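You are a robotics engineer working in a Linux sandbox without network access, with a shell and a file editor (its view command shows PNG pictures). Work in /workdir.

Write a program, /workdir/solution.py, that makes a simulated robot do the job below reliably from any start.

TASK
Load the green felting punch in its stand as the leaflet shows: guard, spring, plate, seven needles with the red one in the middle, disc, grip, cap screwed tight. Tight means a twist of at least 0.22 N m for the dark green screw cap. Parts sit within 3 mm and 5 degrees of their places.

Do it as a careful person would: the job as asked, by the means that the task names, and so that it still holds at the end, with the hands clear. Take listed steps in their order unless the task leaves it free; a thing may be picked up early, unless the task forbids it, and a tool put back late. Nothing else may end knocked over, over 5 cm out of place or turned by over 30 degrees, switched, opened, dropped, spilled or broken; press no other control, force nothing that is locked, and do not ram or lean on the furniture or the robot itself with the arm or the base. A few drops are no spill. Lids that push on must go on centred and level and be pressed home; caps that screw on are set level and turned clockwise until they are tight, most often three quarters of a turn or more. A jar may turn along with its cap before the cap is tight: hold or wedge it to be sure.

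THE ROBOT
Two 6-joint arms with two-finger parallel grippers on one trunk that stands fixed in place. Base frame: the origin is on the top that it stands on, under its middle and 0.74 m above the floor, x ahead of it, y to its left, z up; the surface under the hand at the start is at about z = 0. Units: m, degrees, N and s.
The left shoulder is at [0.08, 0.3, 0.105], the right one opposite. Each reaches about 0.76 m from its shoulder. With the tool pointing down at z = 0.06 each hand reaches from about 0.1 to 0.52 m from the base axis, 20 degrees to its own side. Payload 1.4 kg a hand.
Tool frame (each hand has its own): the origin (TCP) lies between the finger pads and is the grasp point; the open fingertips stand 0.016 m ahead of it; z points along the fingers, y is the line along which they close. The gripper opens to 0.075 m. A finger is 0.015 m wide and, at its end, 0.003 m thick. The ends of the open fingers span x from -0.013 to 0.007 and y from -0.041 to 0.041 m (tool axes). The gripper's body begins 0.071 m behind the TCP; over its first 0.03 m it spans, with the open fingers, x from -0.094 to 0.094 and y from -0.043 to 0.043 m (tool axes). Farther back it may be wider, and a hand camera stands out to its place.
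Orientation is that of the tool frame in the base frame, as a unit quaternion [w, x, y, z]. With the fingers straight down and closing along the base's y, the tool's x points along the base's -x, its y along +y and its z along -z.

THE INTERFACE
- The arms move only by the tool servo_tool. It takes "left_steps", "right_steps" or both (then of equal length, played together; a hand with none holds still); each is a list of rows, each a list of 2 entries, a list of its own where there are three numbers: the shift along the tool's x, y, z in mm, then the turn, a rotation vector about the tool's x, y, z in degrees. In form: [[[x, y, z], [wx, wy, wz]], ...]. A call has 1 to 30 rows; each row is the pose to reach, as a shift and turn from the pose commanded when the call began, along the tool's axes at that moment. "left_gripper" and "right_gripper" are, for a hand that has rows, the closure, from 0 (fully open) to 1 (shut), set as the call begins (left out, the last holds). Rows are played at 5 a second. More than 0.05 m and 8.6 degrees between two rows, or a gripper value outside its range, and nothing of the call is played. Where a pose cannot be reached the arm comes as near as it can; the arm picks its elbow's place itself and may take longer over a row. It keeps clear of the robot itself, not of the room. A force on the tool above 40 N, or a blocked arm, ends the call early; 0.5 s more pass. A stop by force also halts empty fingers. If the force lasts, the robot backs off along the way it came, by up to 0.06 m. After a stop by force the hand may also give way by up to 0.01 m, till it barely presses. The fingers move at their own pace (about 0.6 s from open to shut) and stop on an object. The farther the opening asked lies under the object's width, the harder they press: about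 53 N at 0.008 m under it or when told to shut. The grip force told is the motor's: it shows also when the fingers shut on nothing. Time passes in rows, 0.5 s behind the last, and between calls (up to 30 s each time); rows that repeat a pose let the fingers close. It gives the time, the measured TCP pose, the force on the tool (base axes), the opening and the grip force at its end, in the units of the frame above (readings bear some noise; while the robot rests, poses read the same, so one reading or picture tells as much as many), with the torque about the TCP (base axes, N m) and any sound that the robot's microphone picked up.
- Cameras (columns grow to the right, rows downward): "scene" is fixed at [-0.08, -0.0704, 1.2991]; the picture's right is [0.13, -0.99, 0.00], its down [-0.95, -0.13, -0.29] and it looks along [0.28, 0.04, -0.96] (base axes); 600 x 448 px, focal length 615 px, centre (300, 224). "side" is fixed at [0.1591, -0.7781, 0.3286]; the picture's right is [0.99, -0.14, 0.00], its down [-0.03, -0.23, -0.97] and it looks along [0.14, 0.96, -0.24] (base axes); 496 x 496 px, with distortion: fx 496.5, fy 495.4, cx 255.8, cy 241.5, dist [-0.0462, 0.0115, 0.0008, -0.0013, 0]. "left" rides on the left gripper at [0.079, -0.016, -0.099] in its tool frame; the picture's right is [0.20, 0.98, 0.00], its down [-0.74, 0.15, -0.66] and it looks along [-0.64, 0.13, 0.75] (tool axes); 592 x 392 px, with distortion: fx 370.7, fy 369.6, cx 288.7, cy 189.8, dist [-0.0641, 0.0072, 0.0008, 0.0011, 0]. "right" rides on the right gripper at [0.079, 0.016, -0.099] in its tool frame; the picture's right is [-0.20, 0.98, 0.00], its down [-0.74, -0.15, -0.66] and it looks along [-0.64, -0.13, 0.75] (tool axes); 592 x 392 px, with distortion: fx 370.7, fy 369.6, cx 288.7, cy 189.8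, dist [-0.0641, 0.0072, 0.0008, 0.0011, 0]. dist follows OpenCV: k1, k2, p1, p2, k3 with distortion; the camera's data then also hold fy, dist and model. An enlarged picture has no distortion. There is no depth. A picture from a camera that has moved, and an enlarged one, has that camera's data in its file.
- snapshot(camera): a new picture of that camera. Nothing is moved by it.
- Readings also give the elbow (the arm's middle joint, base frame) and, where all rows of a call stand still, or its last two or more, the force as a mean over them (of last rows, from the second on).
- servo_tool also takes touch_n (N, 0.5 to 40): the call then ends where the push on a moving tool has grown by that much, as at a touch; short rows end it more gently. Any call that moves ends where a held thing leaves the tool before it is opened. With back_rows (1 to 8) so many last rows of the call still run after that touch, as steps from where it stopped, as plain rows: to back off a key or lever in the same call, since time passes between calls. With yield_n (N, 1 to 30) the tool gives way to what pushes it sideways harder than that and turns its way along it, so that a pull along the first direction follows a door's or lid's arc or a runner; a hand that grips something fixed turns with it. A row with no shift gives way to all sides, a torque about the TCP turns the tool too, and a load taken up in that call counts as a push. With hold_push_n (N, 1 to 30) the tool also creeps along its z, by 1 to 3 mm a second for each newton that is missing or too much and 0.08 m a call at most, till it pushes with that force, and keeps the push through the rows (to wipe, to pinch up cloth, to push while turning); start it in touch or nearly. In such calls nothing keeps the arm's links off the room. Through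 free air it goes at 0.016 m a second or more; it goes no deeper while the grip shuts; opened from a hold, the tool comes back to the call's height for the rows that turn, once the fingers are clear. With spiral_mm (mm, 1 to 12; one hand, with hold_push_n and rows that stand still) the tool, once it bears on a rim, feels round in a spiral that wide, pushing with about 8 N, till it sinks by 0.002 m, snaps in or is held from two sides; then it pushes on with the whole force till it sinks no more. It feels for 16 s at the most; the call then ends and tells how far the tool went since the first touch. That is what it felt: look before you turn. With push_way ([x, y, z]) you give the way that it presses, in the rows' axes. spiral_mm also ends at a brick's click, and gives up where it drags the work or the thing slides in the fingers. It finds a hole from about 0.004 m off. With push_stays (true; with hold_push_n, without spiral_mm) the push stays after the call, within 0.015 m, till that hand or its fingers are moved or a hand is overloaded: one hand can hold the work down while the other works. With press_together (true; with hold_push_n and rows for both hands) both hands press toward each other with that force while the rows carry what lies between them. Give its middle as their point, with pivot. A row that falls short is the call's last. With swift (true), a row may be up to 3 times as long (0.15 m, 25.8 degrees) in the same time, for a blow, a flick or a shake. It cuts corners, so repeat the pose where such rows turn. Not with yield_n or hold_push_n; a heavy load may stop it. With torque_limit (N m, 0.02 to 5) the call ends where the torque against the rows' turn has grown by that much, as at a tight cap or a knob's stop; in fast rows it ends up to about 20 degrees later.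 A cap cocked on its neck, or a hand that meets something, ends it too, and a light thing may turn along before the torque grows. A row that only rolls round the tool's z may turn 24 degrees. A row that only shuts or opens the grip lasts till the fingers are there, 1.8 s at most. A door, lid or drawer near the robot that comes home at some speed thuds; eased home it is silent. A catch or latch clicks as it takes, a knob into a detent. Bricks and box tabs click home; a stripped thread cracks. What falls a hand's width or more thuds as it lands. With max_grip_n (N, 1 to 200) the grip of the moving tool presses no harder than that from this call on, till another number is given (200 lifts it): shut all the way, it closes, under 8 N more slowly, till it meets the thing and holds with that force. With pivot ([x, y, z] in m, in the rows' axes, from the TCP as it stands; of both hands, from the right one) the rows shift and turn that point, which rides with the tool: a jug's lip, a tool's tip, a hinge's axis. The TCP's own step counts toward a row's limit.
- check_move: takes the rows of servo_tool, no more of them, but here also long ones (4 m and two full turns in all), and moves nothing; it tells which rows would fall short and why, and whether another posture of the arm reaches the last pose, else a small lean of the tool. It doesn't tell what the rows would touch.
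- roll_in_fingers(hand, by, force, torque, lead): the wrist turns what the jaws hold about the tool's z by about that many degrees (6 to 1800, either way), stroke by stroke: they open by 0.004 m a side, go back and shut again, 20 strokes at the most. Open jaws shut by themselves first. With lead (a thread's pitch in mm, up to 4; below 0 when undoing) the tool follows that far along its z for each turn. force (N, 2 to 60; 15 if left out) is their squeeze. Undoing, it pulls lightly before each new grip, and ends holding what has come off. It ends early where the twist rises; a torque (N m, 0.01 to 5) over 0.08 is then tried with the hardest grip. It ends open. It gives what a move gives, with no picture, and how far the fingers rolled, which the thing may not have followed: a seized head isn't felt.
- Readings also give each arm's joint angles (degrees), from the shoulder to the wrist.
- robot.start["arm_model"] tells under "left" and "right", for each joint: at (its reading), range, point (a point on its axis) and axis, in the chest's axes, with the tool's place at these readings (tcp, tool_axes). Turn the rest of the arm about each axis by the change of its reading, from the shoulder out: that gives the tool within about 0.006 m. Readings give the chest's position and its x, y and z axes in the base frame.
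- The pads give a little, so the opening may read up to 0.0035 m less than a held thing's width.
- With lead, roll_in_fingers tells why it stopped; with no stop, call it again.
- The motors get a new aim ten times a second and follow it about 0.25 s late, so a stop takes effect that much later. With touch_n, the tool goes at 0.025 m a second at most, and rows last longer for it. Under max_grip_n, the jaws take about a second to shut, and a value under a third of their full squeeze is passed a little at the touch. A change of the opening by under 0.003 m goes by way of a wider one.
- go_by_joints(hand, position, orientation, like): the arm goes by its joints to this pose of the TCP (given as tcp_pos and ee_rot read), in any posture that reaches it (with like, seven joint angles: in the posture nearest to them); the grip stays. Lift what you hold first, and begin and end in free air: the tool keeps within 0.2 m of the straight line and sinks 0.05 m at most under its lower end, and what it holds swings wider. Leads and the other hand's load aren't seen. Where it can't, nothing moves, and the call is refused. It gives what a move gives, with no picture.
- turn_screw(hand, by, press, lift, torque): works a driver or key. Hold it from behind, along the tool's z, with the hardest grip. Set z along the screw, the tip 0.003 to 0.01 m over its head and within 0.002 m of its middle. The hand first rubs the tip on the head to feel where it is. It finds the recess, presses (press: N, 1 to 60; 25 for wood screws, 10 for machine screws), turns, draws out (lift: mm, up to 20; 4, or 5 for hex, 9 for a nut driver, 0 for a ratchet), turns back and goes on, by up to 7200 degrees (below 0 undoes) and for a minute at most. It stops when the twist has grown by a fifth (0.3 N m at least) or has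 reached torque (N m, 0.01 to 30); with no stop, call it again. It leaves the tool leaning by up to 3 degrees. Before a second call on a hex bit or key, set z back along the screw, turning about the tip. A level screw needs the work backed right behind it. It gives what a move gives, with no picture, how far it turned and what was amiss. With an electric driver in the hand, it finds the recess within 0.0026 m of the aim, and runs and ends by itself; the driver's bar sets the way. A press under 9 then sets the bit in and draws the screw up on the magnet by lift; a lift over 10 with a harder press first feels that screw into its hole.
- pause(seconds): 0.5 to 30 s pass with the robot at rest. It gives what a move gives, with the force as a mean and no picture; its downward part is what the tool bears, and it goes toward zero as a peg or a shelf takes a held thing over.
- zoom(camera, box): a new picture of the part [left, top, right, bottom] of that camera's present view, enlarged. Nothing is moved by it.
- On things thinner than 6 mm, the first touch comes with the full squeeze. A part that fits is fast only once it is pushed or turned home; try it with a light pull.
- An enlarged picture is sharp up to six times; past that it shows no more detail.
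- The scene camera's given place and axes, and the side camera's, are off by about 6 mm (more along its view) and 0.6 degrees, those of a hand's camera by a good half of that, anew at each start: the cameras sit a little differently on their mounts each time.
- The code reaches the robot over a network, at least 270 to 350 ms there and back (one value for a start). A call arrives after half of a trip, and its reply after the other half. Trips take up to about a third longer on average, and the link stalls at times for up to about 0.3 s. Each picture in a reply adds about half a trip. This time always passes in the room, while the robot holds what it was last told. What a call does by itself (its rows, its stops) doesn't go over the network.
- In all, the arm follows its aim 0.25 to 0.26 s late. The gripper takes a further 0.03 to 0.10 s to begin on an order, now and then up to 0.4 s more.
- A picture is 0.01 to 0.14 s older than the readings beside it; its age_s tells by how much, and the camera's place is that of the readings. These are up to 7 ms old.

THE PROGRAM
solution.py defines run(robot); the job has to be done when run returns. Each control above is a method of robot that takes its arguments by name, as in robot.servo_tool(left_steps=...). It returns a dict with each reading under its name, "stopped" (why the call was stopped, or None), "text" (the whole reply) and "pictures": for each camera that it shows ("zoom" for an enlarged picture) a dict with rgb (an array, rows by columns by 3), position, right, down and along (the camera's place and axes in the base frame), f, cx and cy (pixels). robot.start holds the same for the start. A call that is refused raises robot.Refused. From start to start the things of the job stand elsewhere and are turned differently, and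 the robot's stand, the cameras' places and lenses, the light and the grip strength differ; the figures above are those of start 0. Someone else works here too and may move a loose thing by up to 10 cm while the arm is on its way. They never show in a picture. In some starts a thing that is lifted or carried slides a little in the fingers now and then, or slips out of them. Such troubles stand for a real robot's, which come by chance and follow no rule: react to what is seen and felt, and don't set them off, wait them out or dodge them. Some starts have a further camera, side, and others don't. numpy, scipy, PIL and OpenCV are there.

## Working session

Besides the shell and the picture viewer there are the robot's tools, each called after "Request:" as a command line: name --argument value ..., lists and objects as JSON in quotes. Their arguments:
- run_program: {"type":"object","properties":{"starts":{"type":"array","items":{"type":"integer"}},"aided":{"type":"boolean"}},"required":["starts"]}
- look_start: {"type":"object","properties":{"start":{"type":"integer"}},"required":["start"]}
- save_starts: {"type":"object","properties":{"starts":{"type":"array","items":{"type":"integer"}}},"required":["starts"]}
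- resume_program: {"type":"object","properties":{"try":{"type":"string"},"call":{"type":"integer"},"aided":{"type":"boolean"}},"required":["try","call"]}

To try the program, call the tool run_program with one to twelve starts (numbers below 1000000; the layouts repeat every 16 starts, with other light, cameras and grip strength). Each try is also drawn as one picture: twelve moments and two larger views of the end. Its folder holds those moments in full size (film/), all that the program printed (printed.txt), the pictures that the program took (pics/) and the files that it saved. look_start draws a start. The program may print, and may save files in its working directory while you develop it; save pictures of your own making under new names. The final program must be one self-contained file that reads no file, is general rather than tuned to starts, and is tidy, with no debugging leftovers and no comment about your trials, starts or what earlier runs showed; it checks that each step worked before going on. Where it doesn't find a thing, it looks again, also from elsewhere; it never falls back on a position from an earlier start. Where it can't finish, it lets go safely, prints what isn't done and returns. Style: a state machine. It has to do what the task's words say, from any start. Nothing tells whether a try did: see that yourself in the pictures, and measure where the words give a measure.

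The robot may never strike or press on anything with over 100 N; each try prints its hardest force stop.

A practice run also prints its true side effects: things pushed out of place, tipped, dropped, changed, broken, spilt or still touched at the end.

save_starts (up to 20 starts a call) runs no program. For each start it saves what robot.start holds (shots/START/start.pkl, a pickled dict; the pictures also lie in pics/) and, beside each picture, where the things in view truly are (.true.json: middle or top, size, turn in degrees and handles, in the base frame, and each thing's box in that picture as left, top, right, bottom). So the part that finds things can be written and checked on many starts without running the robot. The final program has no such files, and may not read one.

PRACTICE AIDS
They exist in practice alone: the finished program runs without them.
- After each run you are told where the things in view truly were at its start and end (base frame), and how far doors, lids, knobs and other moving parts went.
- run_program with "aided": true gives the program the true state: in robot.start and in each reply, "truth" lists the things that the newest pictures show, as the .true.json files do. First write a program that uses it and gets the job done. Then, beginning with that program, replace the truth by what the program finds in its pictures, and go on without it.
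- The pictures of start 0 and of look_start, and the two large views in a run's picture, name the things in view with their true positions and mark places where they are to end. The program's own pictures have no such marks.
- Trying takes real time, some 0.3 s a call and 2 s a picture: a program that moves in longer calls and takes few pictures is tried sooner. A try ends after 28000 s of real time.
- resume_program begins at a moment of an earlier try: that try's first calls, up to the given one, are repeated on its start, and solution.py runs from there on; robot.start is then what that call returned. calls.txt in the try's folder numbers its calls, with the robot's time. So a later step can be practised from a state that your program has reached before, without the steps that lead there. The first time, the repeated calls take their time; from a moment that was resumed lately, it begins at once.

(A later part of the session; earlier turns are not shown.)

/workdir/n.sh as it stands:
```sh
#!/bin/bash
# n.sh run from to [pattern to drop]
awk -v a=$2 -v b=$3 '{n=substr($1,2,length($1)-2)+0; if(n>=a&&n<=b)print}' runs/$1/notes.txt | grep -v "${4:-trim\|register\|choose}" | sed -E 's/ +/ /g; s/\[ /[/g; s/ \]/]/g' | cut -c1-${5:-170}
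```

```bash
cd /workdir && cat src/arm.py
```

```text
class Arm:
    """One arm: its readings, the command that its motors hold, and what is known of its errors."""

    PLAY = np.array([0.13, 0.02, 0.02, 0.02, 0.10, 0.12])
    LAG = np.array([[0.33, 0.95, 1.05, 0.8, 0.6, 0.56], [0.33, 0.72, 0.65, 0.7, 0.6, 0.56]])
    KICK = np.array([[0.45, 1.3, 1.1, 1.1, 0.7, 0.7], [0.45, 1.0, 0.8, 1.0, 0.7, 0.7]])
    ERROR_SPREAD = np.array([2.5, 2.5, 2.5, 2.5, 2.5, 4.0, 18.0, 18.0, 6.0, 0.3])

    def __init__(self, side, start):
        self.side = side
        self.kin = Kinematics(start["arm_model"][side], np.round(start["chest position"], 3))
        self.q = np.array(start[f"{side}_joint angles"])[Kinematics.JOINTS]
        self.slack = np.zeros(6)
        self.read(start)
        self.command = self.q.copy()
        self.lag, self.kick = self.LAG.copy(), self.KICK.copy()
        self.errors = np.zeros(len(self.ERROR_SPREAD))
        self.sightings = []
        self.told_mount = inv(self.kin.forward(self.q)) @ camera_pose(start["pictures"][side])
        self.mount = self.told_mount
        self.load = np.zeros((0, 4))
        outward = np.sign(self.kin.base[1])
        self.palm = np.vstack([CAMERA * [1, -outward, 1, 1], PALM])
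        self.rest = self.kin.inverse(pose(hand_axes(outward * 35, 30), [270, outward * 445, 250]))

    def read(self, reply):
        """Take in what the motors tell; the links follow them with some play."""
        w, x, y, z = reply[f"{self.side}_ee_rot"]
        axes = Rotation.from_quat([x, y, z, w]).as_matrix()
        q = self.kin.inverse(pose(axes, np.array(reply[f"{self.side}_tcp_pos"]) * 1000))
        self.q, self.slack = q, np.clip(self.slack - (q - self.q), -self.PLAY, self.PLAY)
        self.opening = reply[f"{self.side}_gripper_width"] * 1000
        self.force = np.array(reply[f"{self.side}_wrist_force"])
        self.moment = np.array(reply[f"{self.side}_moment"])

    def offsets(self, q, errors=None):
        """True minus told joint angles: fixed offsets, and a shoulder that sags as it leans out."""
        errors = self.errors if errors is None else errors
        return errors[:6] + np.array([0, errors[9] * q[1] / 30, 0, 0, 0, 0])

    def tool(self, q=None, errors=None):
        """The true tool pose for told joint angles."""
        q = self.q + self.slack if q is None else q
        errors = self.errors if errors is None else errors
        return shifted(self.kin.forward(q + self.offsets(q, errors)), errors[6:9])

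    def solve(self, T):
        """The told joint angles for a true tool pose."""
        q = self.kin.inverse(shifted(T, -self.errors[6:9]))
        return q - self.offsets(q - self.offsets(q))

    def jacobian(self, point):
        """Motion of a point (mm) and turn of the tool (degrees) per degree of each joint."""
        J = self.kin.jacobian(self.q + self.offsets(self.q), point - self.errors[6:9])
        return np.vstack([np.radians(J[:3]), J[3:]])

    def strain(self, q):
        """How much each joint's friction grows with the load on it."""
        return np.array([1, max(1 + 0.018 * q[1], 0.35), 1, 1, 1, 1])

    def lead(self, path):
        """Commands that run ahead of a path as far as friction holds each joint back, and the joints' last ways."""
        way, mark, commands = np.zeros(6), self.q + self.slack, []
        for q in path:
            turned = np.abs(q - mark) > 0.03
            way, mark = np.where(turned, np.sign(q - mark), way), np.where(turned, q, mark)
            lead = np.where(way > 0, self.lag[1], self.lag[0]) * self.strain(q) + self.PLAY
            commands.append(q + np.where(way == 0, -self.slack, way * lead))
        return commands, way

    def rows(self, commands):
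        """Joint commands as steps of the tool; their turns run on evenly past half a turn."""
        rows, turn = [], np.zeros(3)
        for q in commands:
            T = inv(self.kin.forward(self.command)) @ self.kin.forward(q)
            short = np.degrees(rotvec(T[:3, :3]))
            long = short * (1 - 360 / max(np.linalg.norm(short), 1e-30))
            turn = min(short, long, key=lambda way: np.linalg.norm(way - turn))
            rows.append([T[:3, 3].tolist(), turn.tolist()])
        return rows

    def learn(self, seen, known, height, doubt=0.0, spin=1e3):
        """Refine the arm's errors: the hand's camera has seen a thing whose pose is known within doubt mm."""
        tool = self.tool()
        seen, known = seen @ upright(UP * height), known @ upright(UP * height)
        ray = unit(seen[:3, 3] - (tool @ self.mount)[:3, 3])
        spread = 0.2 * np.eye(3) + 0.8 * np.outer(ray, ray) + doubt**2 * np.diag([1, 1, 0])
        weights = np.linalg.inv(np.linalg.cholesky(spread)), 1 / np.radians([0.8, 0.8, spin])
        self.sightings.append((self.q + self.slack, inv(tool) @ seen, known, *weights))
        self.errors = least_squares(self.misfit, self.errors, x_scale=self.ERROR_SPREAD, max_nfev=8).x

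    def misfit(self, errors):
        terms = [errors / self.ERROR_SPREAD]
        for q, in_hand, known, shift_weight, turn_weight in self.sightings:
            T = self.tool(q, errors) @ in_hand
            miss = np.r_[shift_weight @ (T - known)[:3, 3], turn_weight * rotvec(T[:3, :3] @ known[:3, :3].T)]
            terms.append(miss / (1 + miss**2 / 9) ** 0.25)
        return np.concatenate(terms)

    def hand(self, T, opening=None):
        """Balls (x, y, z, radius) that fill the hand and its load."""
        fingers = FINGER + [0, (self.opening if opening is None else opening) / 2, 0, 0]
        balls = np.vstack([self.palm, fingers, fingers * [1, -1, 1, 1], self.load])
        return np.c_[apply(T, balls[:, :3]), balls[:, 3]]

    def limbs(self, q, errors):
        """Balls that fill the arm from its foot to its wrist."""
        links = self.kin.links(q + self.offsets(q, errors))
        return np.array([[*apply(links[k], self.kin.points[k] + at) + errors[6:9], radius] for k, at, radius in LIMBS])


FINGER = np.array([(3, 1.5, 14, 2.5), (-4, 1.5, 14, 2.5), (2, 2.5, 4, 4), (-7, 2.5, 4, 4), (-17, 2.5, -2, 4),
                   (1, 4, -10, 5), (-12, 4, -12, 5), (-26, 4, -14, 5), (-2, 8, -30, 8), (-20, 8, -30, 8),
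                   (-38, 7, -32, 8), (-5, 10, -55, 11), (-30, 10, -55, 11), (-55, 9, -55, 11)])
CAMERA = np.array([(75, 17, -104, 20), (77, 19, -124, 20)])
PALM = np.array([(45, 0, -113, 17), (10, 0, -117, 13), (-44, 0, -120, 32), (-44, 0, -165, 32),
                 *((x, y, -82, 18) for x in (-10, -44, -78) for y in (-28, 0, 28)), (-82, 0, -105, 18)])
LIMBS = [(0, (0, 0, -40), 39), (0, (10, 0, 15), 44), *((1, (0, 0, z), 40) for z in (0, 50, 100, 150, 200)),
         (2, (0, 0, 0), 55), *((2, (x, 0, 60), 38) for x in (20, 70, 120, 170)), (3, (0, 0, 0), 48),
         (4, (0, 0, 60), 42)]
UPPER_LIMBS = 8


class Block:
    """An obstacle: an upright prism whose plan is a rectangle (half sides) grown by a radius."""

    def __init__(self, T, half, radius, height):
        self.back, self.half, self.radius, self.height = inv(T), np.array(half), radius, height

    def clearance(self, balls):
        p = apply(self.back, balls[:, :3])
        outside = np.abs(p[:, :2]) - self.half
        beside = np.linalg.norm(np.maximum(outside, 0), axis=1) + np.minimum(outside.max(1), 0) - self.radius
        above = p[:, 2] - self.height
        distance = np.hypot(np.maximum(beside, 0), np.maximum(above, 0)) + np.minimum(np.maximum(beside, above), 0)
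        return (distance - balls[:, 3]).min()


def gap(balls, others):
    return (cdist(balls[:, :3], others[:, :3]) - balls[:, 3:] - others[:, 3]).min()


class Trouble(Exception):
    """A step did not go as planned."""


class Rig:
    """Moves the arms against their joints' friction, round obstacles, and takes pictures."""

    SUBSETS = [list(c) for n in range(1, 7) for c in itertools.combinations(range(6), n)]
    SCATTER = 0.08
    KICK_GAIN = 0.35

    def __init__(self, robot):
        self.robot = robot
        self.lenses = robot.start["pictures"]
        self.arms = [Arm(side, robot.start) for side in ("left", "right")]

    def other(self, arm):
        return self.arms[arm is self.arms[0]]

    def play(self, arm, commands, **options):
        """Play joint commands, one a row. Returns why the call was stopped, if it was."""
        rows = []
        for before, q in zip([arm.command, *commands], commands):
            distance, angle = apart(arm.kin.forward(before), arm.kin.forward(q))
            rows += list(np.linspace(before, q, int(max(distance / 45, angle / 8)) + 2)[1:])
        for first in range(0, len(rows), 30):
            part = rows[first:first + 30]
            reply = self.robot.servo_tool(**{f"{arm.side}_steps": arm.rows(part)}, **options)
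            arm.command = part[-1]
            for each in self.arms:
                each.read(reply)
            if reply["stopped"] or "out of reach" in reply["text"]:
                note("STOP", [l for l in reply["text"].split("\n") if not l.startswith(("left_", "right_", "chest", "time", "left j", "right j"))])  #dev
                arm.command = arm.q
                self.take_hold(arm)
                return reply["stopped"] or "out of reach"
        return None

    def take_hold(self, arm):
        """Set the command to the reading: rows count from it, and it is lost after a stop and drifts with use."""
        q, told = arm.q, arm.kin.forward(arm.q)
        x, y, z, w = Rotation.from_matrix(told[:3, :3]).as_quat()
        with contextlib.suppress(self.robot.Refused):
            arm.read(self.robot.go_by_joints(hand=arm.side, position=(told[:3, 3] / 1000).tolist(),
                                             orientation=[w, x, y, z]))
            arm.command = q

    def follow(self, arm, path, wait=1, free=True, **options):
        """Lead the joints along a path, and learn from a free move how far they trail."""
        before, (commands, way) = arm.q, arm.lead(path)
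        stopped = self.play(arm, commands + commands[-1:] * wait, **options)
        record("follow", side=arm.side, before=before, path=path, way=way, command=arm.command, q=arm.q, slack=arm.slack, free=free, stopped=stopped, wait=wait)  #dev
        if stopped and free:
            raise Trouble(f"the {arm.side} arm was stopped: {stopped}")
        cell = (way > 0).astype(int), np.arange(6)
        behind = np.clip(way * (arm.command - arm.q) / arm.strain(arm.q), 0.4 * arm.LAG[cell], 1.7 * arm.LAG[cell])
        arm.lag[cell] += 0.25 * (behind - arm.lag[cell]) * (way * (arm.q - before) > 0.6) * free
        return stopped

    def line(self, arm, goal, pace=12.0, **options):
        """Move the tool straight to a pose, by pace mm a row at most."""
        start = arm.tool()
        distance, angle = apart(start, goal)
        count = int(max(distance / pace, angle / 5)) + 1
        step = np.r_[(goal - start)[:3, 3], rotvec(goal[:3, :3] @ start[:3, :3].T)]
        shares = np.r_[0.3, np.arange(1, count), count - 0.3, count] / count if count > 1 else [1.0]
        path = [arm.solve(moved(start, step * share, start[:3, 3])) for share in shares]
        if min(arm.kin.margin(q) for q in path) < 1:
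            raise Trouble(f"a pose is beyond the {arm.side} arm's reach")
        return self.follow(arm, path, **options)

    def nudge(self, arm, step):
        """Turn joints by small angles; a steady push would stick and then jump, so the least get a short kick."""
        before, way = arm.q, np.sign(step)
        cell = (way > 0).astype(int), np.arange(6)
        travel = way * (step + arm.slack + way * arm.PLAY)
        kicked = (way != 0) & (travel < 0.7)
        push = before + way * (travel + arm.lag[cell] * arm.strain(before))
        kick = before + way * (travel / self.KICK_GAIN + arm.kick[cell] * arm.strain(before))
        if stopped := self.play(arm, [np.where(kicked, kick, push), np.where(kicked, before, push)]):
            raise Trouble(f"the {arm.side} arm was stopped: {stopped}")
        gone = way * (arm.q - before)
        record("pulse", side=arm.side, amp=kick - before, kicked=kicked, travel=travel, gone=gone, d=arm.q - before)  #dev
        change = np.where(gone < 0.03, 0.25, np.clip(0.3 * (travel - gone) / self.KICK_GAIN, -0.3, 0.3))
        arm.kick[cell] = np.clip(arm.kick[cell] + change * kicked, 0.3 * arm.KICK[cell], 1.8 * arm.KICK[cell])

    def trim(self, arm, goal, point, within=0.4, turned=(1.3, 1.3, 9.0), tries=8):
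        """Close in on a pose with as few joints as will do, as each that moves adds its own scatter."""
        for left in range(tries, 0, -1):
            now = arm.tool()
            turn = np.degrees(rotvec(goal[:3, :3] @ now[:3, :3].T))
            askew = np.linalg.norm(turn / turned) > 1 and left > 3
            weights = np.r_[1, 1, 0.2, (2.0 if askew else 0.45) / np.array(turned)]
            miss = np.r_[apply(goal, point) - apply(now, point), turn] * weights
            if np.linalg.norm(miss[:2]) < within and np.abs(miss[2:]).max() < max(within / 2, 0.45):
                break
            J, options = arm.jacobian(apply(now, point)) * weights[:, None], []
            for joints in self.SUBSETS:
                A = J[:, joints]
                angles = np.linalg.solve(A.T @ A + 0.002 * np.diag((A**2).sum(0)), A.T @ miss)
                scatter = np.hypot(self.SCATTER, 0.15 * np.minimum(np.abs(angles), 1))
                options.append((((A @ angles - miss) ** 2).sum() + ((A * scatter) ** 2).sum(), angles @ np.eye(6)[joints]))
            step = min(options, key=lambda option: option[0])[1]
            note("   trim", miss / weights, step)  #dev
            self.nudge(arm, step)

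    def room(self, arm, q, blocks, opening=None, other=None):
        """Free space round an arm in a posture, less the wider berth that the robot gives itself."""
        moving = np.vstack([arm.hand(arm.tool(q), opening), arm.limbs(q, arm.errors)[3:]])
        own = gap(arm.hand(arm.kin.forward(q), opening), arm.limbs(q, 0 * arm.errors)[:UPPER_LIMBS])
        other = self.bulk(self.other(arm)) if other is None else other
        return min(own - 8, gap(moving, other) - 15, 10 * (arm.kin.margin(q) - 2.5),
                   *(block.clearance(moving) for block in blocks))

    def bulk(self, arm, q=None):
        q = arm.q if q is None else q
        return np.vstack([arm.hand(arm.tool(q)), arm.limbs(q, arm.errors)])

    def legs(self, arm, stations):
        """Rows that ease from posture to posture."""
        path = []
        for a, b in zip(stations, stations[1:]):
            poses = [arm.kin.forward(q) for q in np.linspace(a, b, 5)]
            distance, angle = np.sum([apart(A, B) for A, B in zip(poses, poses[1:])], 0)
            count = int(max(distance / 36, angle / 6.5)) + 1
            path += [a + (b - a) * share for share in np.r_[np.arange(count) + 0.5, count] / count if distance > 0.5]
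        return path

    def allowed(self, arm, path):
        """Whether the robot finds every posture of a path in reach and clear of itself."""
        picked = arm.lead(path)[0][::-(len(path) // 30 + 1)][::-1]
        try:
            return "short" not in self.robot.check_move(**{f"{arm.side}_steps": arm.rows(picked)})["text"]
        except self.robot.Refused:
            return False

    def route(self, arm, goal, blocks):
        """A clear path to a posture: straight in joint space, or with the shoulder drawn back on the way."""
        start, other = arm.q + arm.slack, self.bulk(self.other(arm))
        ends = [(arm.tool(q)[:3, 3], self.room(arm, q, blocks, other=other)) for q in (start, goal)]

        def clear(q):
            point = arm.tool(q)[:3, 3]
            wanted = min(15, *(room - 2 + 0.1 * np.linalg.norm(point - end) for end, room in ends))
            return self.room(arm, q, blocks, other=other) >= wanted

        def detours(q):
            tucked = np.r_[q[0], arm.rest[1:]]
            lifted = [q - [0, lift, 0, 0, 0, 0] for lift in (8, 18, 30)]
            over = arm.solve(raised(arm.tool(q), 70))
            return [[], [over], *([p] for p in lifted), [tucked], [over, tucked], [lifted[1], tucked]]

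        plans = [[start, *out, *back[::-1], goal] for out in detours(start) for back in detours(goal)]
        refusals = 0
        for plan in sorted(plans, key=lambda plan: np.abs(np.diff(plan, axis=0)).max(1).sum() + 3 * len(plan)):
            path = self.legs(arm, plan)
            between = [(a + b) / 2 for a, b in zip(path, path[1:])]
            if refusals < 5 and all(map(clear, path + between)):
                if not path or self.allowed(arm, path):
                    return path
                refusals += 1
        return None

    def try_travel(self, arm, goal, blocks):
        """Go to a posture if there is a way; the other arm makes room if it has to."""
        path, other = self.route(arm, goal, blocks), self.other(arm)
        if path is None and (aside := self.route(other, other.rest, blocks)):
            self.follow(other, aside)
            path = self.route(arm, goal, blocks)
        if path:
            self.follow(arm, path, wait=2)
            self.take_hold(arm)
        return path is not None

    def travel(self, arm, goal, blocks):
        if not self.try_travel(arm, goal, blocks):
            raise Trouble(f"the {arm.side} arm has no clear way")

    def grip(self, arm, opening, force=200.0):
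        """Set the jaws to an opening (mm), squeezing no harder than a force."""
        closure = float(np.clip(1 - opening / 75, 0, 1))
        self.play(arm, [arm.q] * 2, **{f"{arm.side}_gripper": closure}, max_grip_n=force)

    def zoom(self, camera, T, point, radius):
        """An enlarged picture that shows a ball round a point, for a camera that stands at T."""
        lens = self.lenses[camera]
        size = np.array(lens["rgb"].shape[1::-1])
        p = apply(inv(T), point)
        half = size / 2 * np.clip(2 * lens["f"] * radius / p[2] / size.min(), 1 / 6, 1)
        middle = np.clip([lens["cx"], lens["cy"]] + lens["f"] * p[:2] / p[2], half, size - half)
        box = [int(round(edge)) for edge in (*(middle - half), *(middle + half))]
        return View(self.robot.zoom(camera=camera, box=box)["pictures"]["zoom"])

    def look(self, arm, point, radius):
        """A hand camera's view of a point, placed where the camera truly is."""
        view = self.zoom(arm.side, arm.tool() @ arm.mount, point, radius)
        view.T = arm.tool() @ arm.mount
        return view

    def vantage(self, arm, targets, cost, blocks, other, berth=18.0, extent=30.0):
        """The posture of least cost(bearing, elevation, distance) whose camera has a free view of some points."""
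        options, target = [], np.mean(targets, 0)
        for toward, elevation, swerve, lean in itertools.product(
                range(-150, 151, 10), range(12, 75, 8), (-30, -15, 0, 15, 30), range(-8, 61, 8)):
            ray = np.r_[np.cos(np.radians([toward, toward - 90])) * np.cos(np.radians(elevation)),
                        -np.sin(np.radians(elevation))]
            axes = hand_axes(toward + swerve, lean)
            x, y, z = ray @ axes @ arm.mount[:3, :3]
            if abs(x) < 0.5 * z and abs(y) < 0.3 * z:
                options += [(cost(toward, elevation, distance) + 0.5 * abs(x), ray, axes, distance)
                            for distance in (150, 180, 215, 250, 290, 340)]
        best = 6.0, None
        for _, ray, axes, distance in sorted(options, key=lambda option: option[0]):
            q = arm.solve(pose(axes, target - ray * distance - axes @ arm.mount[:3, 3]))
            if arm.kin.margin(q) > 5 and all(self.sees(arm, q, point, extent, other) for point in targets):
                room = self.room(arm, q, blocks, other=other)
                if room > berth:
                    return q
                best = (room + 2, q) if room > best[0] else best
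        if best[1] is None:
            raise Trouble(f"the {arm.side} camera has no place to look from")
        note("tight vantage", *best)  #dev
        return best[1]

    def sees(self, arm, q, target, extent, other):
        """Whether a target is well within a hand camera's picture, hidden neither by its fingers nor by the other arm."""
        T = arm.tool(q)
        x, y, z = apply(inv(T @ arm.mount), target)
        sight = np.linspace([*(T @ arm.mount)[:3, 3], 0], [*target, extent], 24)[5:]
        far = other[np.linalg.norm(other[:, :3] - target, axis=1) > 70]
        return abs(x) < 0.6 * z and abs(y) < 0.35 * z and gap(sight, np.vstack([arm.hand(T)[4:], far])) > 0
```

```bash
cd /workdir && ./n.sh 039_start100 330 420 "trim\|register\|choose\| slot" 200; echo ======; ./n.sh 039_start105 245 380 "trim\|register\|choose\| slot" 200
```

```text
[331] measure red needle foot [0.14 -0.88 104.34] tilt [0.1 0.26] change [0.18 0.13 -0.25] [0.69 0.54] 0.9 TRUE [0. 0.] t1 z[0.105, 0.184]
[332] lowered [0.07 -0.75 90.92] [3.9 1.2 4.]
[334] measure red needle foot [-0.43 -0.82 90.93] tilt [-0.08 0.13] change [0.13 -0.03 0.25] [0.72 0.6] 0.9 TRUE [0. 0.] t1 z[0.091, 0.17]
[335] lowered [0.13 -0.42 70.98] [4. 2.5 3.5]
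[337] measure red needle foot [-0.61 -0.35 70.64] tilt [-0.01 -0.06] change [-0.03 0.25 -0.] [0.78 0.64] 0.9 TRUE [0. 0.] t1 z[0.071, 0.15]
[339] STATE check red needle t 506.6
[341] paint [0.5 0.35] []
[341] placed red needle [0. 0. 23.] 0.0 0.0 TRUE [1. 2.] t2 z[0.023, 0.102]
[341] STATE draw needle 1 t 506.6
[341] grasp plan needle 1 2.53 right (40, 25, 0)
[347] rack right [1.23 2.78 -4.37] 0.74 0.0 0.72
[347] needle 0 [0.01 -0.08 70.5] 0.4 0.71
[352] at grasp [0.4 0.11 -0.05] [-0.04 0.22 -0.94]
[354] gripped 1.0
[356] rack right [-1.13 1.18 1.87] 1.96 0.0 0.53
[356] after lift [1.63 2.54 6.37] 6.66 1.3 [-1.8 -2.9 -5.5]
[359] TROUBLE draw the needle 1 sticks in the rack
[359] STATE recover needle 1 t 535.7
[360] STATE survey needle 1 t 537.0
[373] found leaflet 1.0
[373] found
[373] found rack 0.95
[374] standing [335.84 44.73 -1.01] 23.09 0.82
[374] found grip 0.85 380,-283; disc 0.80 156,-189; cap 0.69 365,-113; cap 0.65 365,-113; disc 0.50 154,-187; disc 0.47 156,-189;
[374] STATE calibrate needle 1 t 548.3
[374] STATE read_rack needle 1 t 548.3
[382] rack left [0.61 2.76 -1.54] 0.08 0.0 0.59
[382] STATE draw needle 1 t 569.2
[382] grasp plan needle 1 3.54 right (10, 25, 0)
[391] rack right [-3.74 -1.68 -0.16] 0.56 0.0 0.62
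[391] needle 0 [-0.15 -0.34 72.73] 1.2 0.69
[396] at grasp [0.22 -0.26 -0.64] [-0.2 -0.26 0.57]
[398] gripped 0.9
[400] rack right [3.88 0. -1.93] 1.26 0.0 0.49
[400] after lift [5.7 0.78 2.45] 5.7 0.9 [-1.6 -1.3 -5.]
[403] TROUBLE draw the needle 1 sticks in the rack
[403] STATE recover needle 1 t 604.7
[404] STATE survey needle 1 t 606.0
[417] found leaflet 1.0
[417] found
[417] found rack 0.95
[418] standing [332.53 41.14 -0.85] 20.88 0.8
[418] found grip 0.84 380,-283; disc 0.80 156,-189; cap 0.68 365,-113; cap 0.66 366,-113; disc 0.47 156,-189; disc 0.46 154,-186; disc 0.30 382,-281;
[418] STATE calibrate needle 1 t 614.5
[418] STATE read_rack needle 1 t 614.5
======
[245] measure red needle foot [-0.49 0.28 104.34] tilt [0.34 -0.46] change [0.06 -0.08 -0.] [0.59 0.74] 0.9 TRUE [0. -2.] t1 z[0.105, 0.184]
[246] lowered [-0.55 0.43 90.34] [1.9 -6.3 3.4]
[248] measure red needle foot [-0.66 0.72 90.41] tilt [0.42 -0.63] change [-0.22 0.33 0.26] [0.64 0.73] 0.9 TRUE [0. -1.] t1 z[0.091, 0.17]
[249] lowered [-0.92 1.29 69.15] [3. -6.6 3.6]
[251] measure red needle foot [-1.7 0.11 69.07] tilt [1.35 0.13] change [-0.83 -0.62 -0.] [0.69 0.75] 0.9 TRUE [0. -1.] t1 z[0.069, 0.148]
[253] STATE check red needle t 372.1
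[255] paint [0.42 0.41] []
[255] placed red needle [0. 0. 23.] 0.0 0.0 TRUE [1. -2.] t1 z[0.023, 0.102]
[255] STATE draw needle 1 t 372.1
[255] grasp plan needle 1 0.92 left (-30, 20, 0)
[261] rack left [1.68 -0.48 -3.79] 0.11 0.0 0.54
[261] needle 0 [0.04 0.13 70.98] 1.2 0.72
[264] at grasp [-0.02 -0.12 0.38] [0.08 -0.05 -0.32]
[266] gripped 0.7
[268] rack left [-2.91 -0.1 4.19] 4.35 0.0 0.47
[268] after lift [3.91 0.21 7.05] 7.62 0.7 [0. 0.2 -5.6]
[271] TROUBLE draw the needle 1 sticks in the rack
[271] STATE recover needle 1 t 398.7
[272] STATE survey needle 1 t 399.9
[285] found leaflet 1.0
[285] found
[285] found rack 0.93
[286] standing [265.54 160.08 -4.23] 7.57 0.72
[286] found grip 0.93 171,-191; grip 0.91 171,-191; disc 0.82 303,-185; disc 0.81 303,-185; cap 0.72 276,-117; cap 0.70 276,-117; cap 0.70 276,-117; disc 0.43 304,-185; disc 0.34 175,-194;
[286] STATE calibrate needle 1 t 410.9
[286] STATE read_rack needle 1 t 410.9
[294] rack left [0.2 3.62 0.41] 0.13 0.01 0.69
[294] STATE draw needle 1 t 430.5
[294] grasp plan needle 1 1.91 left (0, 20, 0)
[300] rack left [-1.92 -1.77 -1.13] 0.48 0.0 0.54
[300] needle 0 [0. -0.01 70.] 0.2 0.73
[304] at grasp [-0.22 -0.2 -0.52] [0.35 0.32 1.79]
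[306] gripped 0.7
[308] rack left [-10.39 -3.95 9.15] 8.98 0.0 0.47
[308] after lift [3.36 -0.86 10.84] 9.83 0.9 [0.3 -0.7 -5.4]
[311] TROUBLE draw the needle 1 sticks in the rack
[311] STATE recover needle 1 t 456.6
[312] STATE survey needle 1 t 457.8
[325] found leaflet 1.0
[325] found
[325] found rack 0.93
[326] standing [244.6 154.13 -8.99] 23.78 0.87
[326] found grip 0.93 171,-191; grip 0.91 171,-191; disc 0.82 303,-185; disc 0.82 303,-185; cap 0.72 276,-117; cap 0.70 276,-117; cap 0.69 276,-117; disc 0.42 304,-185; disc 0.33 175,-194;
[326] STATE calibrate needle 1 t 466.2
[326] STATE read_rack needle 1 t 466.2
[334] rack left [0.76 2.76 0.22] 0.02 0.0 0.67
[334] STATE draw needle 1 t 484.6
[334] grasp plan needle 1 1.88 right (60, 20, 0)
[343] rack right [-1.11 2. -0.62] 0.93 0.0 0.61
[343] needle 0 [-0. 0.01 70.23] 1.4 0.8
[348] at grasp [-0.17 -0.06 -0.42] [-0.1 0.16 -1.26]
[349] STOP ['stopped in row 2 (right hand): the held thing left the tool; the commanded pose is now the measured one']
[351] gripped 0.7
[353] rack right [2.34 -2.17 7.48] 4.52 0.0 0.26
[356] TROUBLE draw the needle 1 sticks in the rack
[356] STATE recover needle 1 t 521.7
[357] STATE survey needle 1 t 523.0
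[370] found leaflet 1.0
[370] found
[370] found rack 0.93
[371] standing [227.62 137.38 -7.71] 34.95 0.91
[371] found grip 0.93 171,-191; grip 0.91 171,-191; disc 0.83 303,-185; disc 0.81 303,-185; cap 0.72 276,-117; cap 0.70 276,-117; cap 0.69 276,-117; disc 0.43 304,-185; disc 0.33 175,-194;
[371] STATE calibrate needle 1 t 532.3
[371] STATE read_rack needle 1 t 532.3
[379] rack left [0.16 3.17 -0.5] 0.41 0.0 0.66
[379] STATE draw needle 1 t 551.5
[379] grasp plan needle 1 2.64 right (30, 20, 0)
```

```bash
cd /workdir && ./n.sh 039_start107 175 340 "trim\|register\|choose\| slot\|measure\|lowered" 200; cat an_jam.py; cat exp/replay.py; cat exp/cycle2.py; cat src/shapes.py
```

```text
[178] STATE check plate t 258.7
[180] hypotheses [0.2 0.17 0.21 0.2 0.23 1.04]
[180] placed plate [0.11 0.09 79.99] 0.23 0.24 TRUE [0. 1.] t0 z[0.08, 0.105]
[180] STATE read_rack red needle t 258.7
[188] rack left [1.81 0.74 -1.33] 0.19 0.0 0.83
[188] STATE draw red needle t 272.5
[188] grasp plan red needle 2.7 left (-20, 25, 0)
[194] rack left [-0.22 -1.49 -1.69] 0.15 0.01 0.76
[194] needle 2 [0.07 0.15 71.] 0.61 0.79
[196] at grasp [-0.36 0.37 -0.69] [0.01 -0.14 -0.03]
[198] gripped 1.0
[200] rack left [-1.39 2.4 8.76] 2.52 0.0 0.6
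[200] after lift [-2.68 2.13 10.26] 5.73 1.0 [0.2 -0.3 -4.1]
[203] TROUBLE draw the red needle sticks in the rack
[203] STATE recover red needle t 297.0
[204] STATE survey red needle t 298.2
[217] found leaflet 1.0
[217] found
[217] found rack 0.9
[218] standing [338.9 124.13 1.7] 8.87 0.86
[218] found grip 0.79 353,-138; grip 0.78 353,-138; cap 0.76 149,-220; disc 0.71 312,-239; cap 0.40 149,-219;
[218] STATE calibrate red needle t 306.5
[218] STATE read_rack red needle t 306.5
[226] rack left [1.55 1.6 -1.27] 0.31 0.0 0.7
[226] STATE draw red needle t 325.5
[226] grasp plan red needle 3.54 left (10, 25, 0)
[232] rack left [0.61 -1.27 -1.17] 0.37 0.0 0.64
[232] needle 2 [-0.08 0.5 71.25] 0.2 0.72
[235] at grasp [0.85 -0.32 1.68] [-0.15 0.15 0.5]
[238] gripped 1.0
[240] rack left [-1.07 1.54 9.14] 1.9 0.01 0.59
[240] after lift [-2.05 1.4 10.43] 6.99 1.0 [-0.9 0.9 -5.9]
[243] TROUBLE draw the red needle sticks in the rack
[243] STATE recover red needle t 352.5
[244] STATE survey red needle t 353.8
[257] found leaflet 1.0
[257] found
[257] found rack 0.91
[258] standing [336.59 126.54 1.85] 5.88 0.82
[258] found grip 0.80 353,-138; grip 0.78 353,-138; cap 0.76 149,-220; disc 0.70 312,-239; cap 0.40 149,-219;
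[258] STATE calibrate red needle t 362.0
[258] STATE read_rack red needle t 362.0
[266] rack left [3.23 -0.03 -1.76] 0.27 0.0 0.59
[266] STATE draw red needle t 380.7
[266] grasp plan red needle 3.55 left (-30, 35, 0)
[272] rack left [-0.82 -0.66 -0.87] 0.48 0.0 0.45
[272] needle 2 [0.33 0.6 71.25] 0.2 0.82
[275] at grasp [-0.12 0.17 -0.12] [-0.08 0.08 -0.95]
[278] gripped 1.0
[280] rack left [0.87 3.49 6.37] 10.04 0.0 0.52
[280] after lift [-4.38 3.39 7.67] 3.67 1.0 [-0.8 0.3 -6.5]
[283] TROUBLE draw the red needle sticks in the rack
[283] STATE recover red needle t 407.1
[284] STATE survey red needle t 408.3
[297] found leaflet 1.0
[297] found
[297] found rack 0.93
[298] standing [338.53 133.44 0.54] -14.21 0.83
[298] found grip 0.80 353,-138; grip 0.79 353,-138; cap 0.76 149,-220; disc 0.71 312,-239; cap 0.43 149,-220;
[298] STATE calibrate red needle t 416.4
[298] STATE read_rack red needle t 416.4
[306] rack left [3.18 -0.92 -3.51] 0.39 0.0 0.6
[306] STATE draw red needle t 435.4
[306] grasp plan red needle 2.29 left (-50, 25, 0)
[312] rack left [1.27 -2.02 -2.88] 0.23 0.0 0.61
[312] needle 2 [0.1 0.2 69.49] 1.0 0.84
[316] at grasp [0.42 0.01 0.3] [-0.06 0.21 -0.1]
[318] gripped 1.0
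[320] rack left [0.7 -0.31 -1.84] 0.11 0.0 0.56
[320] after lift [0.76 -0.33 -0.33] 0.39 1.0 [0.2 0. -4.2]
[321] STATE carry red needle t 460.7
[321] place room 10.0
[330] STATE insert red needle t 473.2
from lib import *
import re
R=[]
for d in sorted(glob.glob('runs/0*')):
    run=d[5:]
    if run[:3] not in ('008','009','010','011','012','013','014','015','017','018','019','024','025','027') or not os.path.exists(d+'/calls.pkl'): continue
    try: s,C=calls(run)
    except Exception: continue
    ns=sorted(C); last=None; seen=[]
    for n in ns:
        name,k,r=C[n]
        if name=='zoom' and r.get('truth') and any('rack' in t['name'] for t in r['truth']): last=r['truth']
        for side in ('left','right'):
            if name=='servo_tool' and k.get(side+'_gripper')==1 and r[side+'_gripper_width']<.005 and last and .05<r[side+'_tcp_pos'][2]<.11:
                w,x,y,z=r[side+'_ee_rot']; A=Rotation.from_quat([x,y,z,w]).as_matrix(); h=bearing(A[:2,1])-90
                r0=[t for t in last if 'rack' in t['name']][0]
                nx=[t for m in ns if n<m<n+40 and C[m][0]=='zoom' for t in C[m][2].get('truth',[]) if 'rack' in t['name']]
                if not nx: continue
                dz=np.array(nx[0]['centre'])*1000-np.array(r0['centre'])*1000
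                R.append((run,n,wrap(h-r0['yaw']-90,180),dz,wrap(nx[0]['yaw']-r0['yaw']),nx[0].get('tilt',0),r[side+'_gripper_width']*1000))
pickle.dump(R,open('JAM.pkl','wb'))
for r in R:
    if np.linalg.norm(r[3])>3.1 or abs(r[4])>2 or r[5]>1: print(*[np.round(x,1) if not isinstance(x,str) else x for x in r])
o=np.array([r[2] for r in R]); print(len(o),np.histogram(abs(o),range(0,91,10))[0])

def run(robot):
    f=open(f'/workdir/runs/{RUN}/calls.pkl','rb'); pickle.load(f); C={}
    while len(C)<N+6:
        c=pickle.load(f)
        if not isinstance(c[2],str): C[c[2]['n']]=c
    side='left' if 'left_steps' in C[N][1] else 'right'
    def look(tag):
        r=robot.zoom(camera=side,box=[190,100,430,260]); cv2.imwrite(f'x{len(os.listdir("."))}_{tag}.jpg',r['pictures']['zoom']['rgb'][::-1,::-1,::-1])
        p=np.array(C[N][2][side+'_tcp_pos'])
        t=min((t for t in r['truth'] if 'topped' in t['name']),key=lambda t:np.linalg.norm(np.array(t['centre'][:2])-p[:2]))
        note(tag,{k:t.get(k) for k in ('centre','yaw','tilt')},[(t['centre'],t['yaw'],t['tilt']) for t in r['truth'] if 'rack' in t['name']])
    look('pre')
    for k in CLOSE(dict(C[N][1]),side):
        r=robot.servo_tool(**k); note(k,r[side+'_gripper_width'],r[side+'_wrist_force'],r[side+'_grasp_force']); look('shut')
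    r=robot.servo_tool(**C[N+1][1]); look('lift')

def _tr(K):
    tr=DEV['last'].get('truth') or []; r=[t for t in tr if 'rack' in t['name']][0]
    T=upright(np.array(r['centre'])*[1000,1000,0],r['yaw']+90); T=T if T[0,0]>0 else T@upright([0,0,0],180); p=apply(T,SLOTS[K])
    t=min((t for t in tr if 'topped' in t['name']),key=lambda t:np.linalg.norm(np.array(t['centre'][:2])*1000-p[:2]))
    return np.r_[np.array(r['centre'])*1000,r['yaw'],r['tilt']],np.r_[t['yaw'],t['tilt'],t['foot_top_z'][0]*1000,np.array(t['centre'][:2])*1000-p[:2]]
def _draw(self):
    part, rig = self.part, self.rig; t0=time.time(); count=collections.Counter(); conds=itertools.cycle(CONDS)
    for K in (2,3,4,5,6,1,0):
        slot=SLOTS[K]; hole=np.r_[slot[:2],46]; rack=self.places['rack']; self.tried.clear()
        way = self.approach(part, apply(rack,slot+UP*79), NEEDLE_LIFT, self.blocks("rack"), bearing(rack[:2, 0])); arm = self.arm
        view, rack = self.standing_rack(arm, hole, 55); top=apply(rack,slot+UP*79)
        mid=way[0]+np.clip(wrap(bearing(rack[:2,0])-way[0],180),-10,10); s=1
        rig.line(arm,grasp_pose(top,-5,mid+15,way[1]),pace=6); jam=False
        while not jam:
            if sum(count.values())>=LIMIT: note('COUNT',count); rig.line(arm,raised(arm.tool(),40)); return None
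            cond=bite,force,flip,op=next(conds); G=grasp_pose(top,bite,mid+15*s,way[1]); os_=[]; pre=[]
            rig.line(arm,G,pace=4,free=False); rig.trim(arm,G,FINGERTIP[0],.8,(1.5,1.5,9),tries=2)
            for i in range(10):
                if flip:
                    s=-s; path=[arm.solve(grasp_pose(top,bite,h,way[1])) for h in mid+15*s*np.array([-.8,-.4,0,.4,.8,.95,1,1])]
                    rig.play(arm,[arm.q]*2+arm.lead(path)[0],**{arm.side+'_gripper':1-14/75},max_grip_n=200)
                if op<14: rig.grip(arm,op); pre.append(arm.opening)
                rig.grip(arm,0,force); os_.append(arm.opening); count[cond]+=1
            T0=arm.tool(); rig.line(arm,raised(T0,7),pace=4); rig.look(arm,apply(rack,hole),55); r,n=_tr(K)
            jam=r[2]>23.5 or r[4]>0; note('BLOCK',K,cond,'JAM' if jam else '',r,n,np.array(os_),np.array(pre))
            rig.line(arm,T0,pace=4,free=False); rig.grip(arm,14)
        note('COUNT',count); rig.line(arm,raised(arm.tool(),40))
Job.draw=_draw; Job.recover=lambda s:None
Job.part=property(lambda s:PARTS['red needle'])


def hexagon(across_flats, height):
    corners = circle(across_flats / np.sqrt(3), height, 6)[0]
    return [line(corners[i - 1], corners[i], 10) for i in range(6)]


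def coil(turns):
    heights = np.interp(turns, [0, 1, 5, 6], [0.6, 1.8, 22.2, 23.4])
    return np.c_[15.7 * np.cos(2 * np.pi * turns), 15.7 * np.sin(2 * np.pi * turns), heights]


HOLES = np.vstack([[0, 0, 20.0], circle(9.0, 20.0, 6)[0]])
TURNS = np.linspace(0, 6, 200)

BARREL = Turned(
    [(15, 48), (23, 48), (23, 60), (20.5, 60), (20.5, 89), (19.4, 92), (18.3, 92), (17.5, 91), (17.5, 51), (15, 51)],
    [circle(19.4, 92), circle(18.3, 92), circle(17.5, 91), *(circle(20.3, z, 48) for z in (89, 86, 83)),
     *hexagon(46, 60)],
    [((20.5, 60), (20.5, 80), 14)])
GUARD = Turned(
    [(13.2, 0), (14, 0), (15, 1.4), (15, 32), (17, 32), (17, 35), (13.2, 35)],
    [circle(17, 35), circle(13.2, 35), circle(17, 32), circle(13.2, 32), circle(15, 1.4)],
    [((15, 2), (15, 32), 22)])
SPRING = Wire(coil(TURNS), unit(coil(TURNS + 0.001) - coil(TURNS - 0.001)), 0.55)
PLATE = Turned(
    [(0, 0), (15.6, 0), (17.1, 1.5), (17.1, 12), (19.6, 12), (19.6, 25), (17.5, 25), (16.8, 24), (16.8, 20), (0, 20)],
    [circle(19.6, 25), circle(17.5, 25), circle(19.6, 12), circle(17.1, 1.5), *(circle(2.6, 20, 16, h) for h in HOLES)],
    [((19.6, 12), (19.6, 25), 10), ((17.1, 2), (17.1, 12), 8)])
DISC = Turned(
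    [(0, 0), (15.4, 0), (16.4, 1), (16.4, 13), (15.4, 14), (0, 14)],
    [circle(15.4, 14), circle(16.4, 13), circle(16.4, 1)],
    [((16.4, 1), (16.4, 13), 10)])
GRIP = Turned(
    [(20.9, 1), (21.9, 0), (24.4, 0), (25.2, 1), (25.2, 19), (24.4, 20), (21.9, 20), (20.9, 19)],
    [circle(24.4, 20), circle(21.9, 20), circle(20.9, 19), circle(25.2, 1), circle(20.9, 1)],
    [((25.2, 1), (25.2, 19), 12)])
RIBS = [line(*apply(upright([0, 0, 0], turn + aside), [(radius, 0, 3), (radius, 0, 35.5)]), 5)
        for turn in np.arange(16) * 22.5 for radius, aside in ((24.5, -2.25), (25.2, 0), (24.5, 2.25))]
CAP = Domed(24.5, 43.7, 6.7, [circle(24.3, 0, 120), *RIBS], [((24.5, 2), (24.5, 36), 12)])
PLAIN_CAP = Domed(24.5, 43.7, 6.7, [circle(24.3, 0, 120)], [((24.5, 2), (24.5, 36), 12)])
STAND = Box((35.4, 43.8), 48, 56, bore=20)
STAND_FOOT = Box((39.6, 61.8), 0, 8)
RACK = Box((14.1, 108.1), 6, 46)
RACK_FOOT = Box((24.2, 111.9), 0, 6)
SLOTS = np.array([(0.0, y, 8.0) for y in range(-90, 91, 30)])
EMPTY_SLOT = Turned([(0, 30), (1, 30), (1, 37), (0, 37)], [circle(1.05, 38, 24)], [((1, 30), (1, 37), 1)])
HEAD = circle(0.8, 78, 8)[0]
PAINT = 59.0


def needle_radius(height):
    return np.interp(height, [36.6, 44.7, PAINT - 0.1, PAINT], [0.55, 0.9, 0.9, 1.02])


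NEEDLE = Wire(*line((0, 0, 0), (0, 0, 79), 40), needle_radius(np.linspace(1, 78, 40)))


def trace_needle(view, T, heights, span, swing):
    """The plane through the camera that holds the needle seen near T, and how clearly it shows.

    Its stretch between the heights is sought span mm aside at the upper end, turned by up to swing degrees.
    """
    step = 0.1
    axis = apply(T, np.outer(heights, UP))
    side = unit(np.cross(T[:3, 2], axis[-1] - view.eye))
    slopes = np.outer(np.tan(np.radians(np.arange(-swing, swing + 0.1, 0.2))), heights[-1] - heights)
    half = int((span + slopes.max() + 2) / step)
    pixels = view.project(axis[:, None] + side * step * np.arange(-half, half + 1)[:, None])
    strip = view.sample(pixels)
    slope = np.sqrt((np.gradient(strip, step, axis=1) ** 2).mean(2)) * view.shows(pixels)
    edge = slope / (slope + 25)
    ridge = np.array([np.sqrt(np.roll(row, k) * np.roll(row, -k))
                      for row, k in zip(edge, np.round(needle_radius(heights) / step).astype(int))])
    trials = slopes[:, None] + np.arange(-span, span + step / 2, step)[:, None]
    cells = np.arange(len(heights)), half + np.round(trials / step).astype(int)
    painted = np.clip(warmth(strip), 0, 0.6) * (heights > PAINT)[:, None]
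    best = np.unravel_index((ridge + painted)[cells].sum(2).argmax(), trials.shape[:2])
    ends = (axis + side * trials[best][:, None])[[0, -1]] - view.eye
    return unit(np.cross(*ends)), float(ridge[cells][best].mean())


def needle_colours(view, T, heights):
    """The colours along the side of a needle that faces the camera."""
    near = unit(apply(inv(T), view.eye) * [1, 1, 0])
    return view.sample(view.project(apply(T, np.outer(heights, UP) + near)))


def find_needle(views, T, low, high, span=5.0, swing=12.0):
    """The pose of a needle near T whose stretch from low to high is in sight, and its support in each view."""
    planes, support = zip(*(trace_needle(view, T, np.arange(low, high), span, swing) for view in views))
    planes, ends = np.array(planes), apply(T, [[0, 0, 0], [0, 0, high]])
    for end in ends:
        aside = [plane @ (view.eye - end) for plane, view in zip(planes, views)]
        end += T[:3, :2] @ np.linalg.lstsq(planes @ T[:3, :2], aside, rcond=0.1)[0]
    T = pose(rot(np.cross(T[:3, 2], unit(ends[1] - ends[0]))) @ T[:3, :3], ends[0])
    heights = np.arange(PAINT - 22, high + 2, 0.25)
    paint = np.mean([np.clip(warmth(needle_colours(view, T, heights)), 0, 0.6) for view in views], 0)
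    rise = np.correlate(paint, np.r_[-np.ones(12), 0, np.ones(12)] / 12, "valid")
    if rise.max() < 0.08:
        return T, [0.0] * len(views)
    return T @ upright(UP * (heights[12 + rise.argmax()] - PAINT)), list(support)
```

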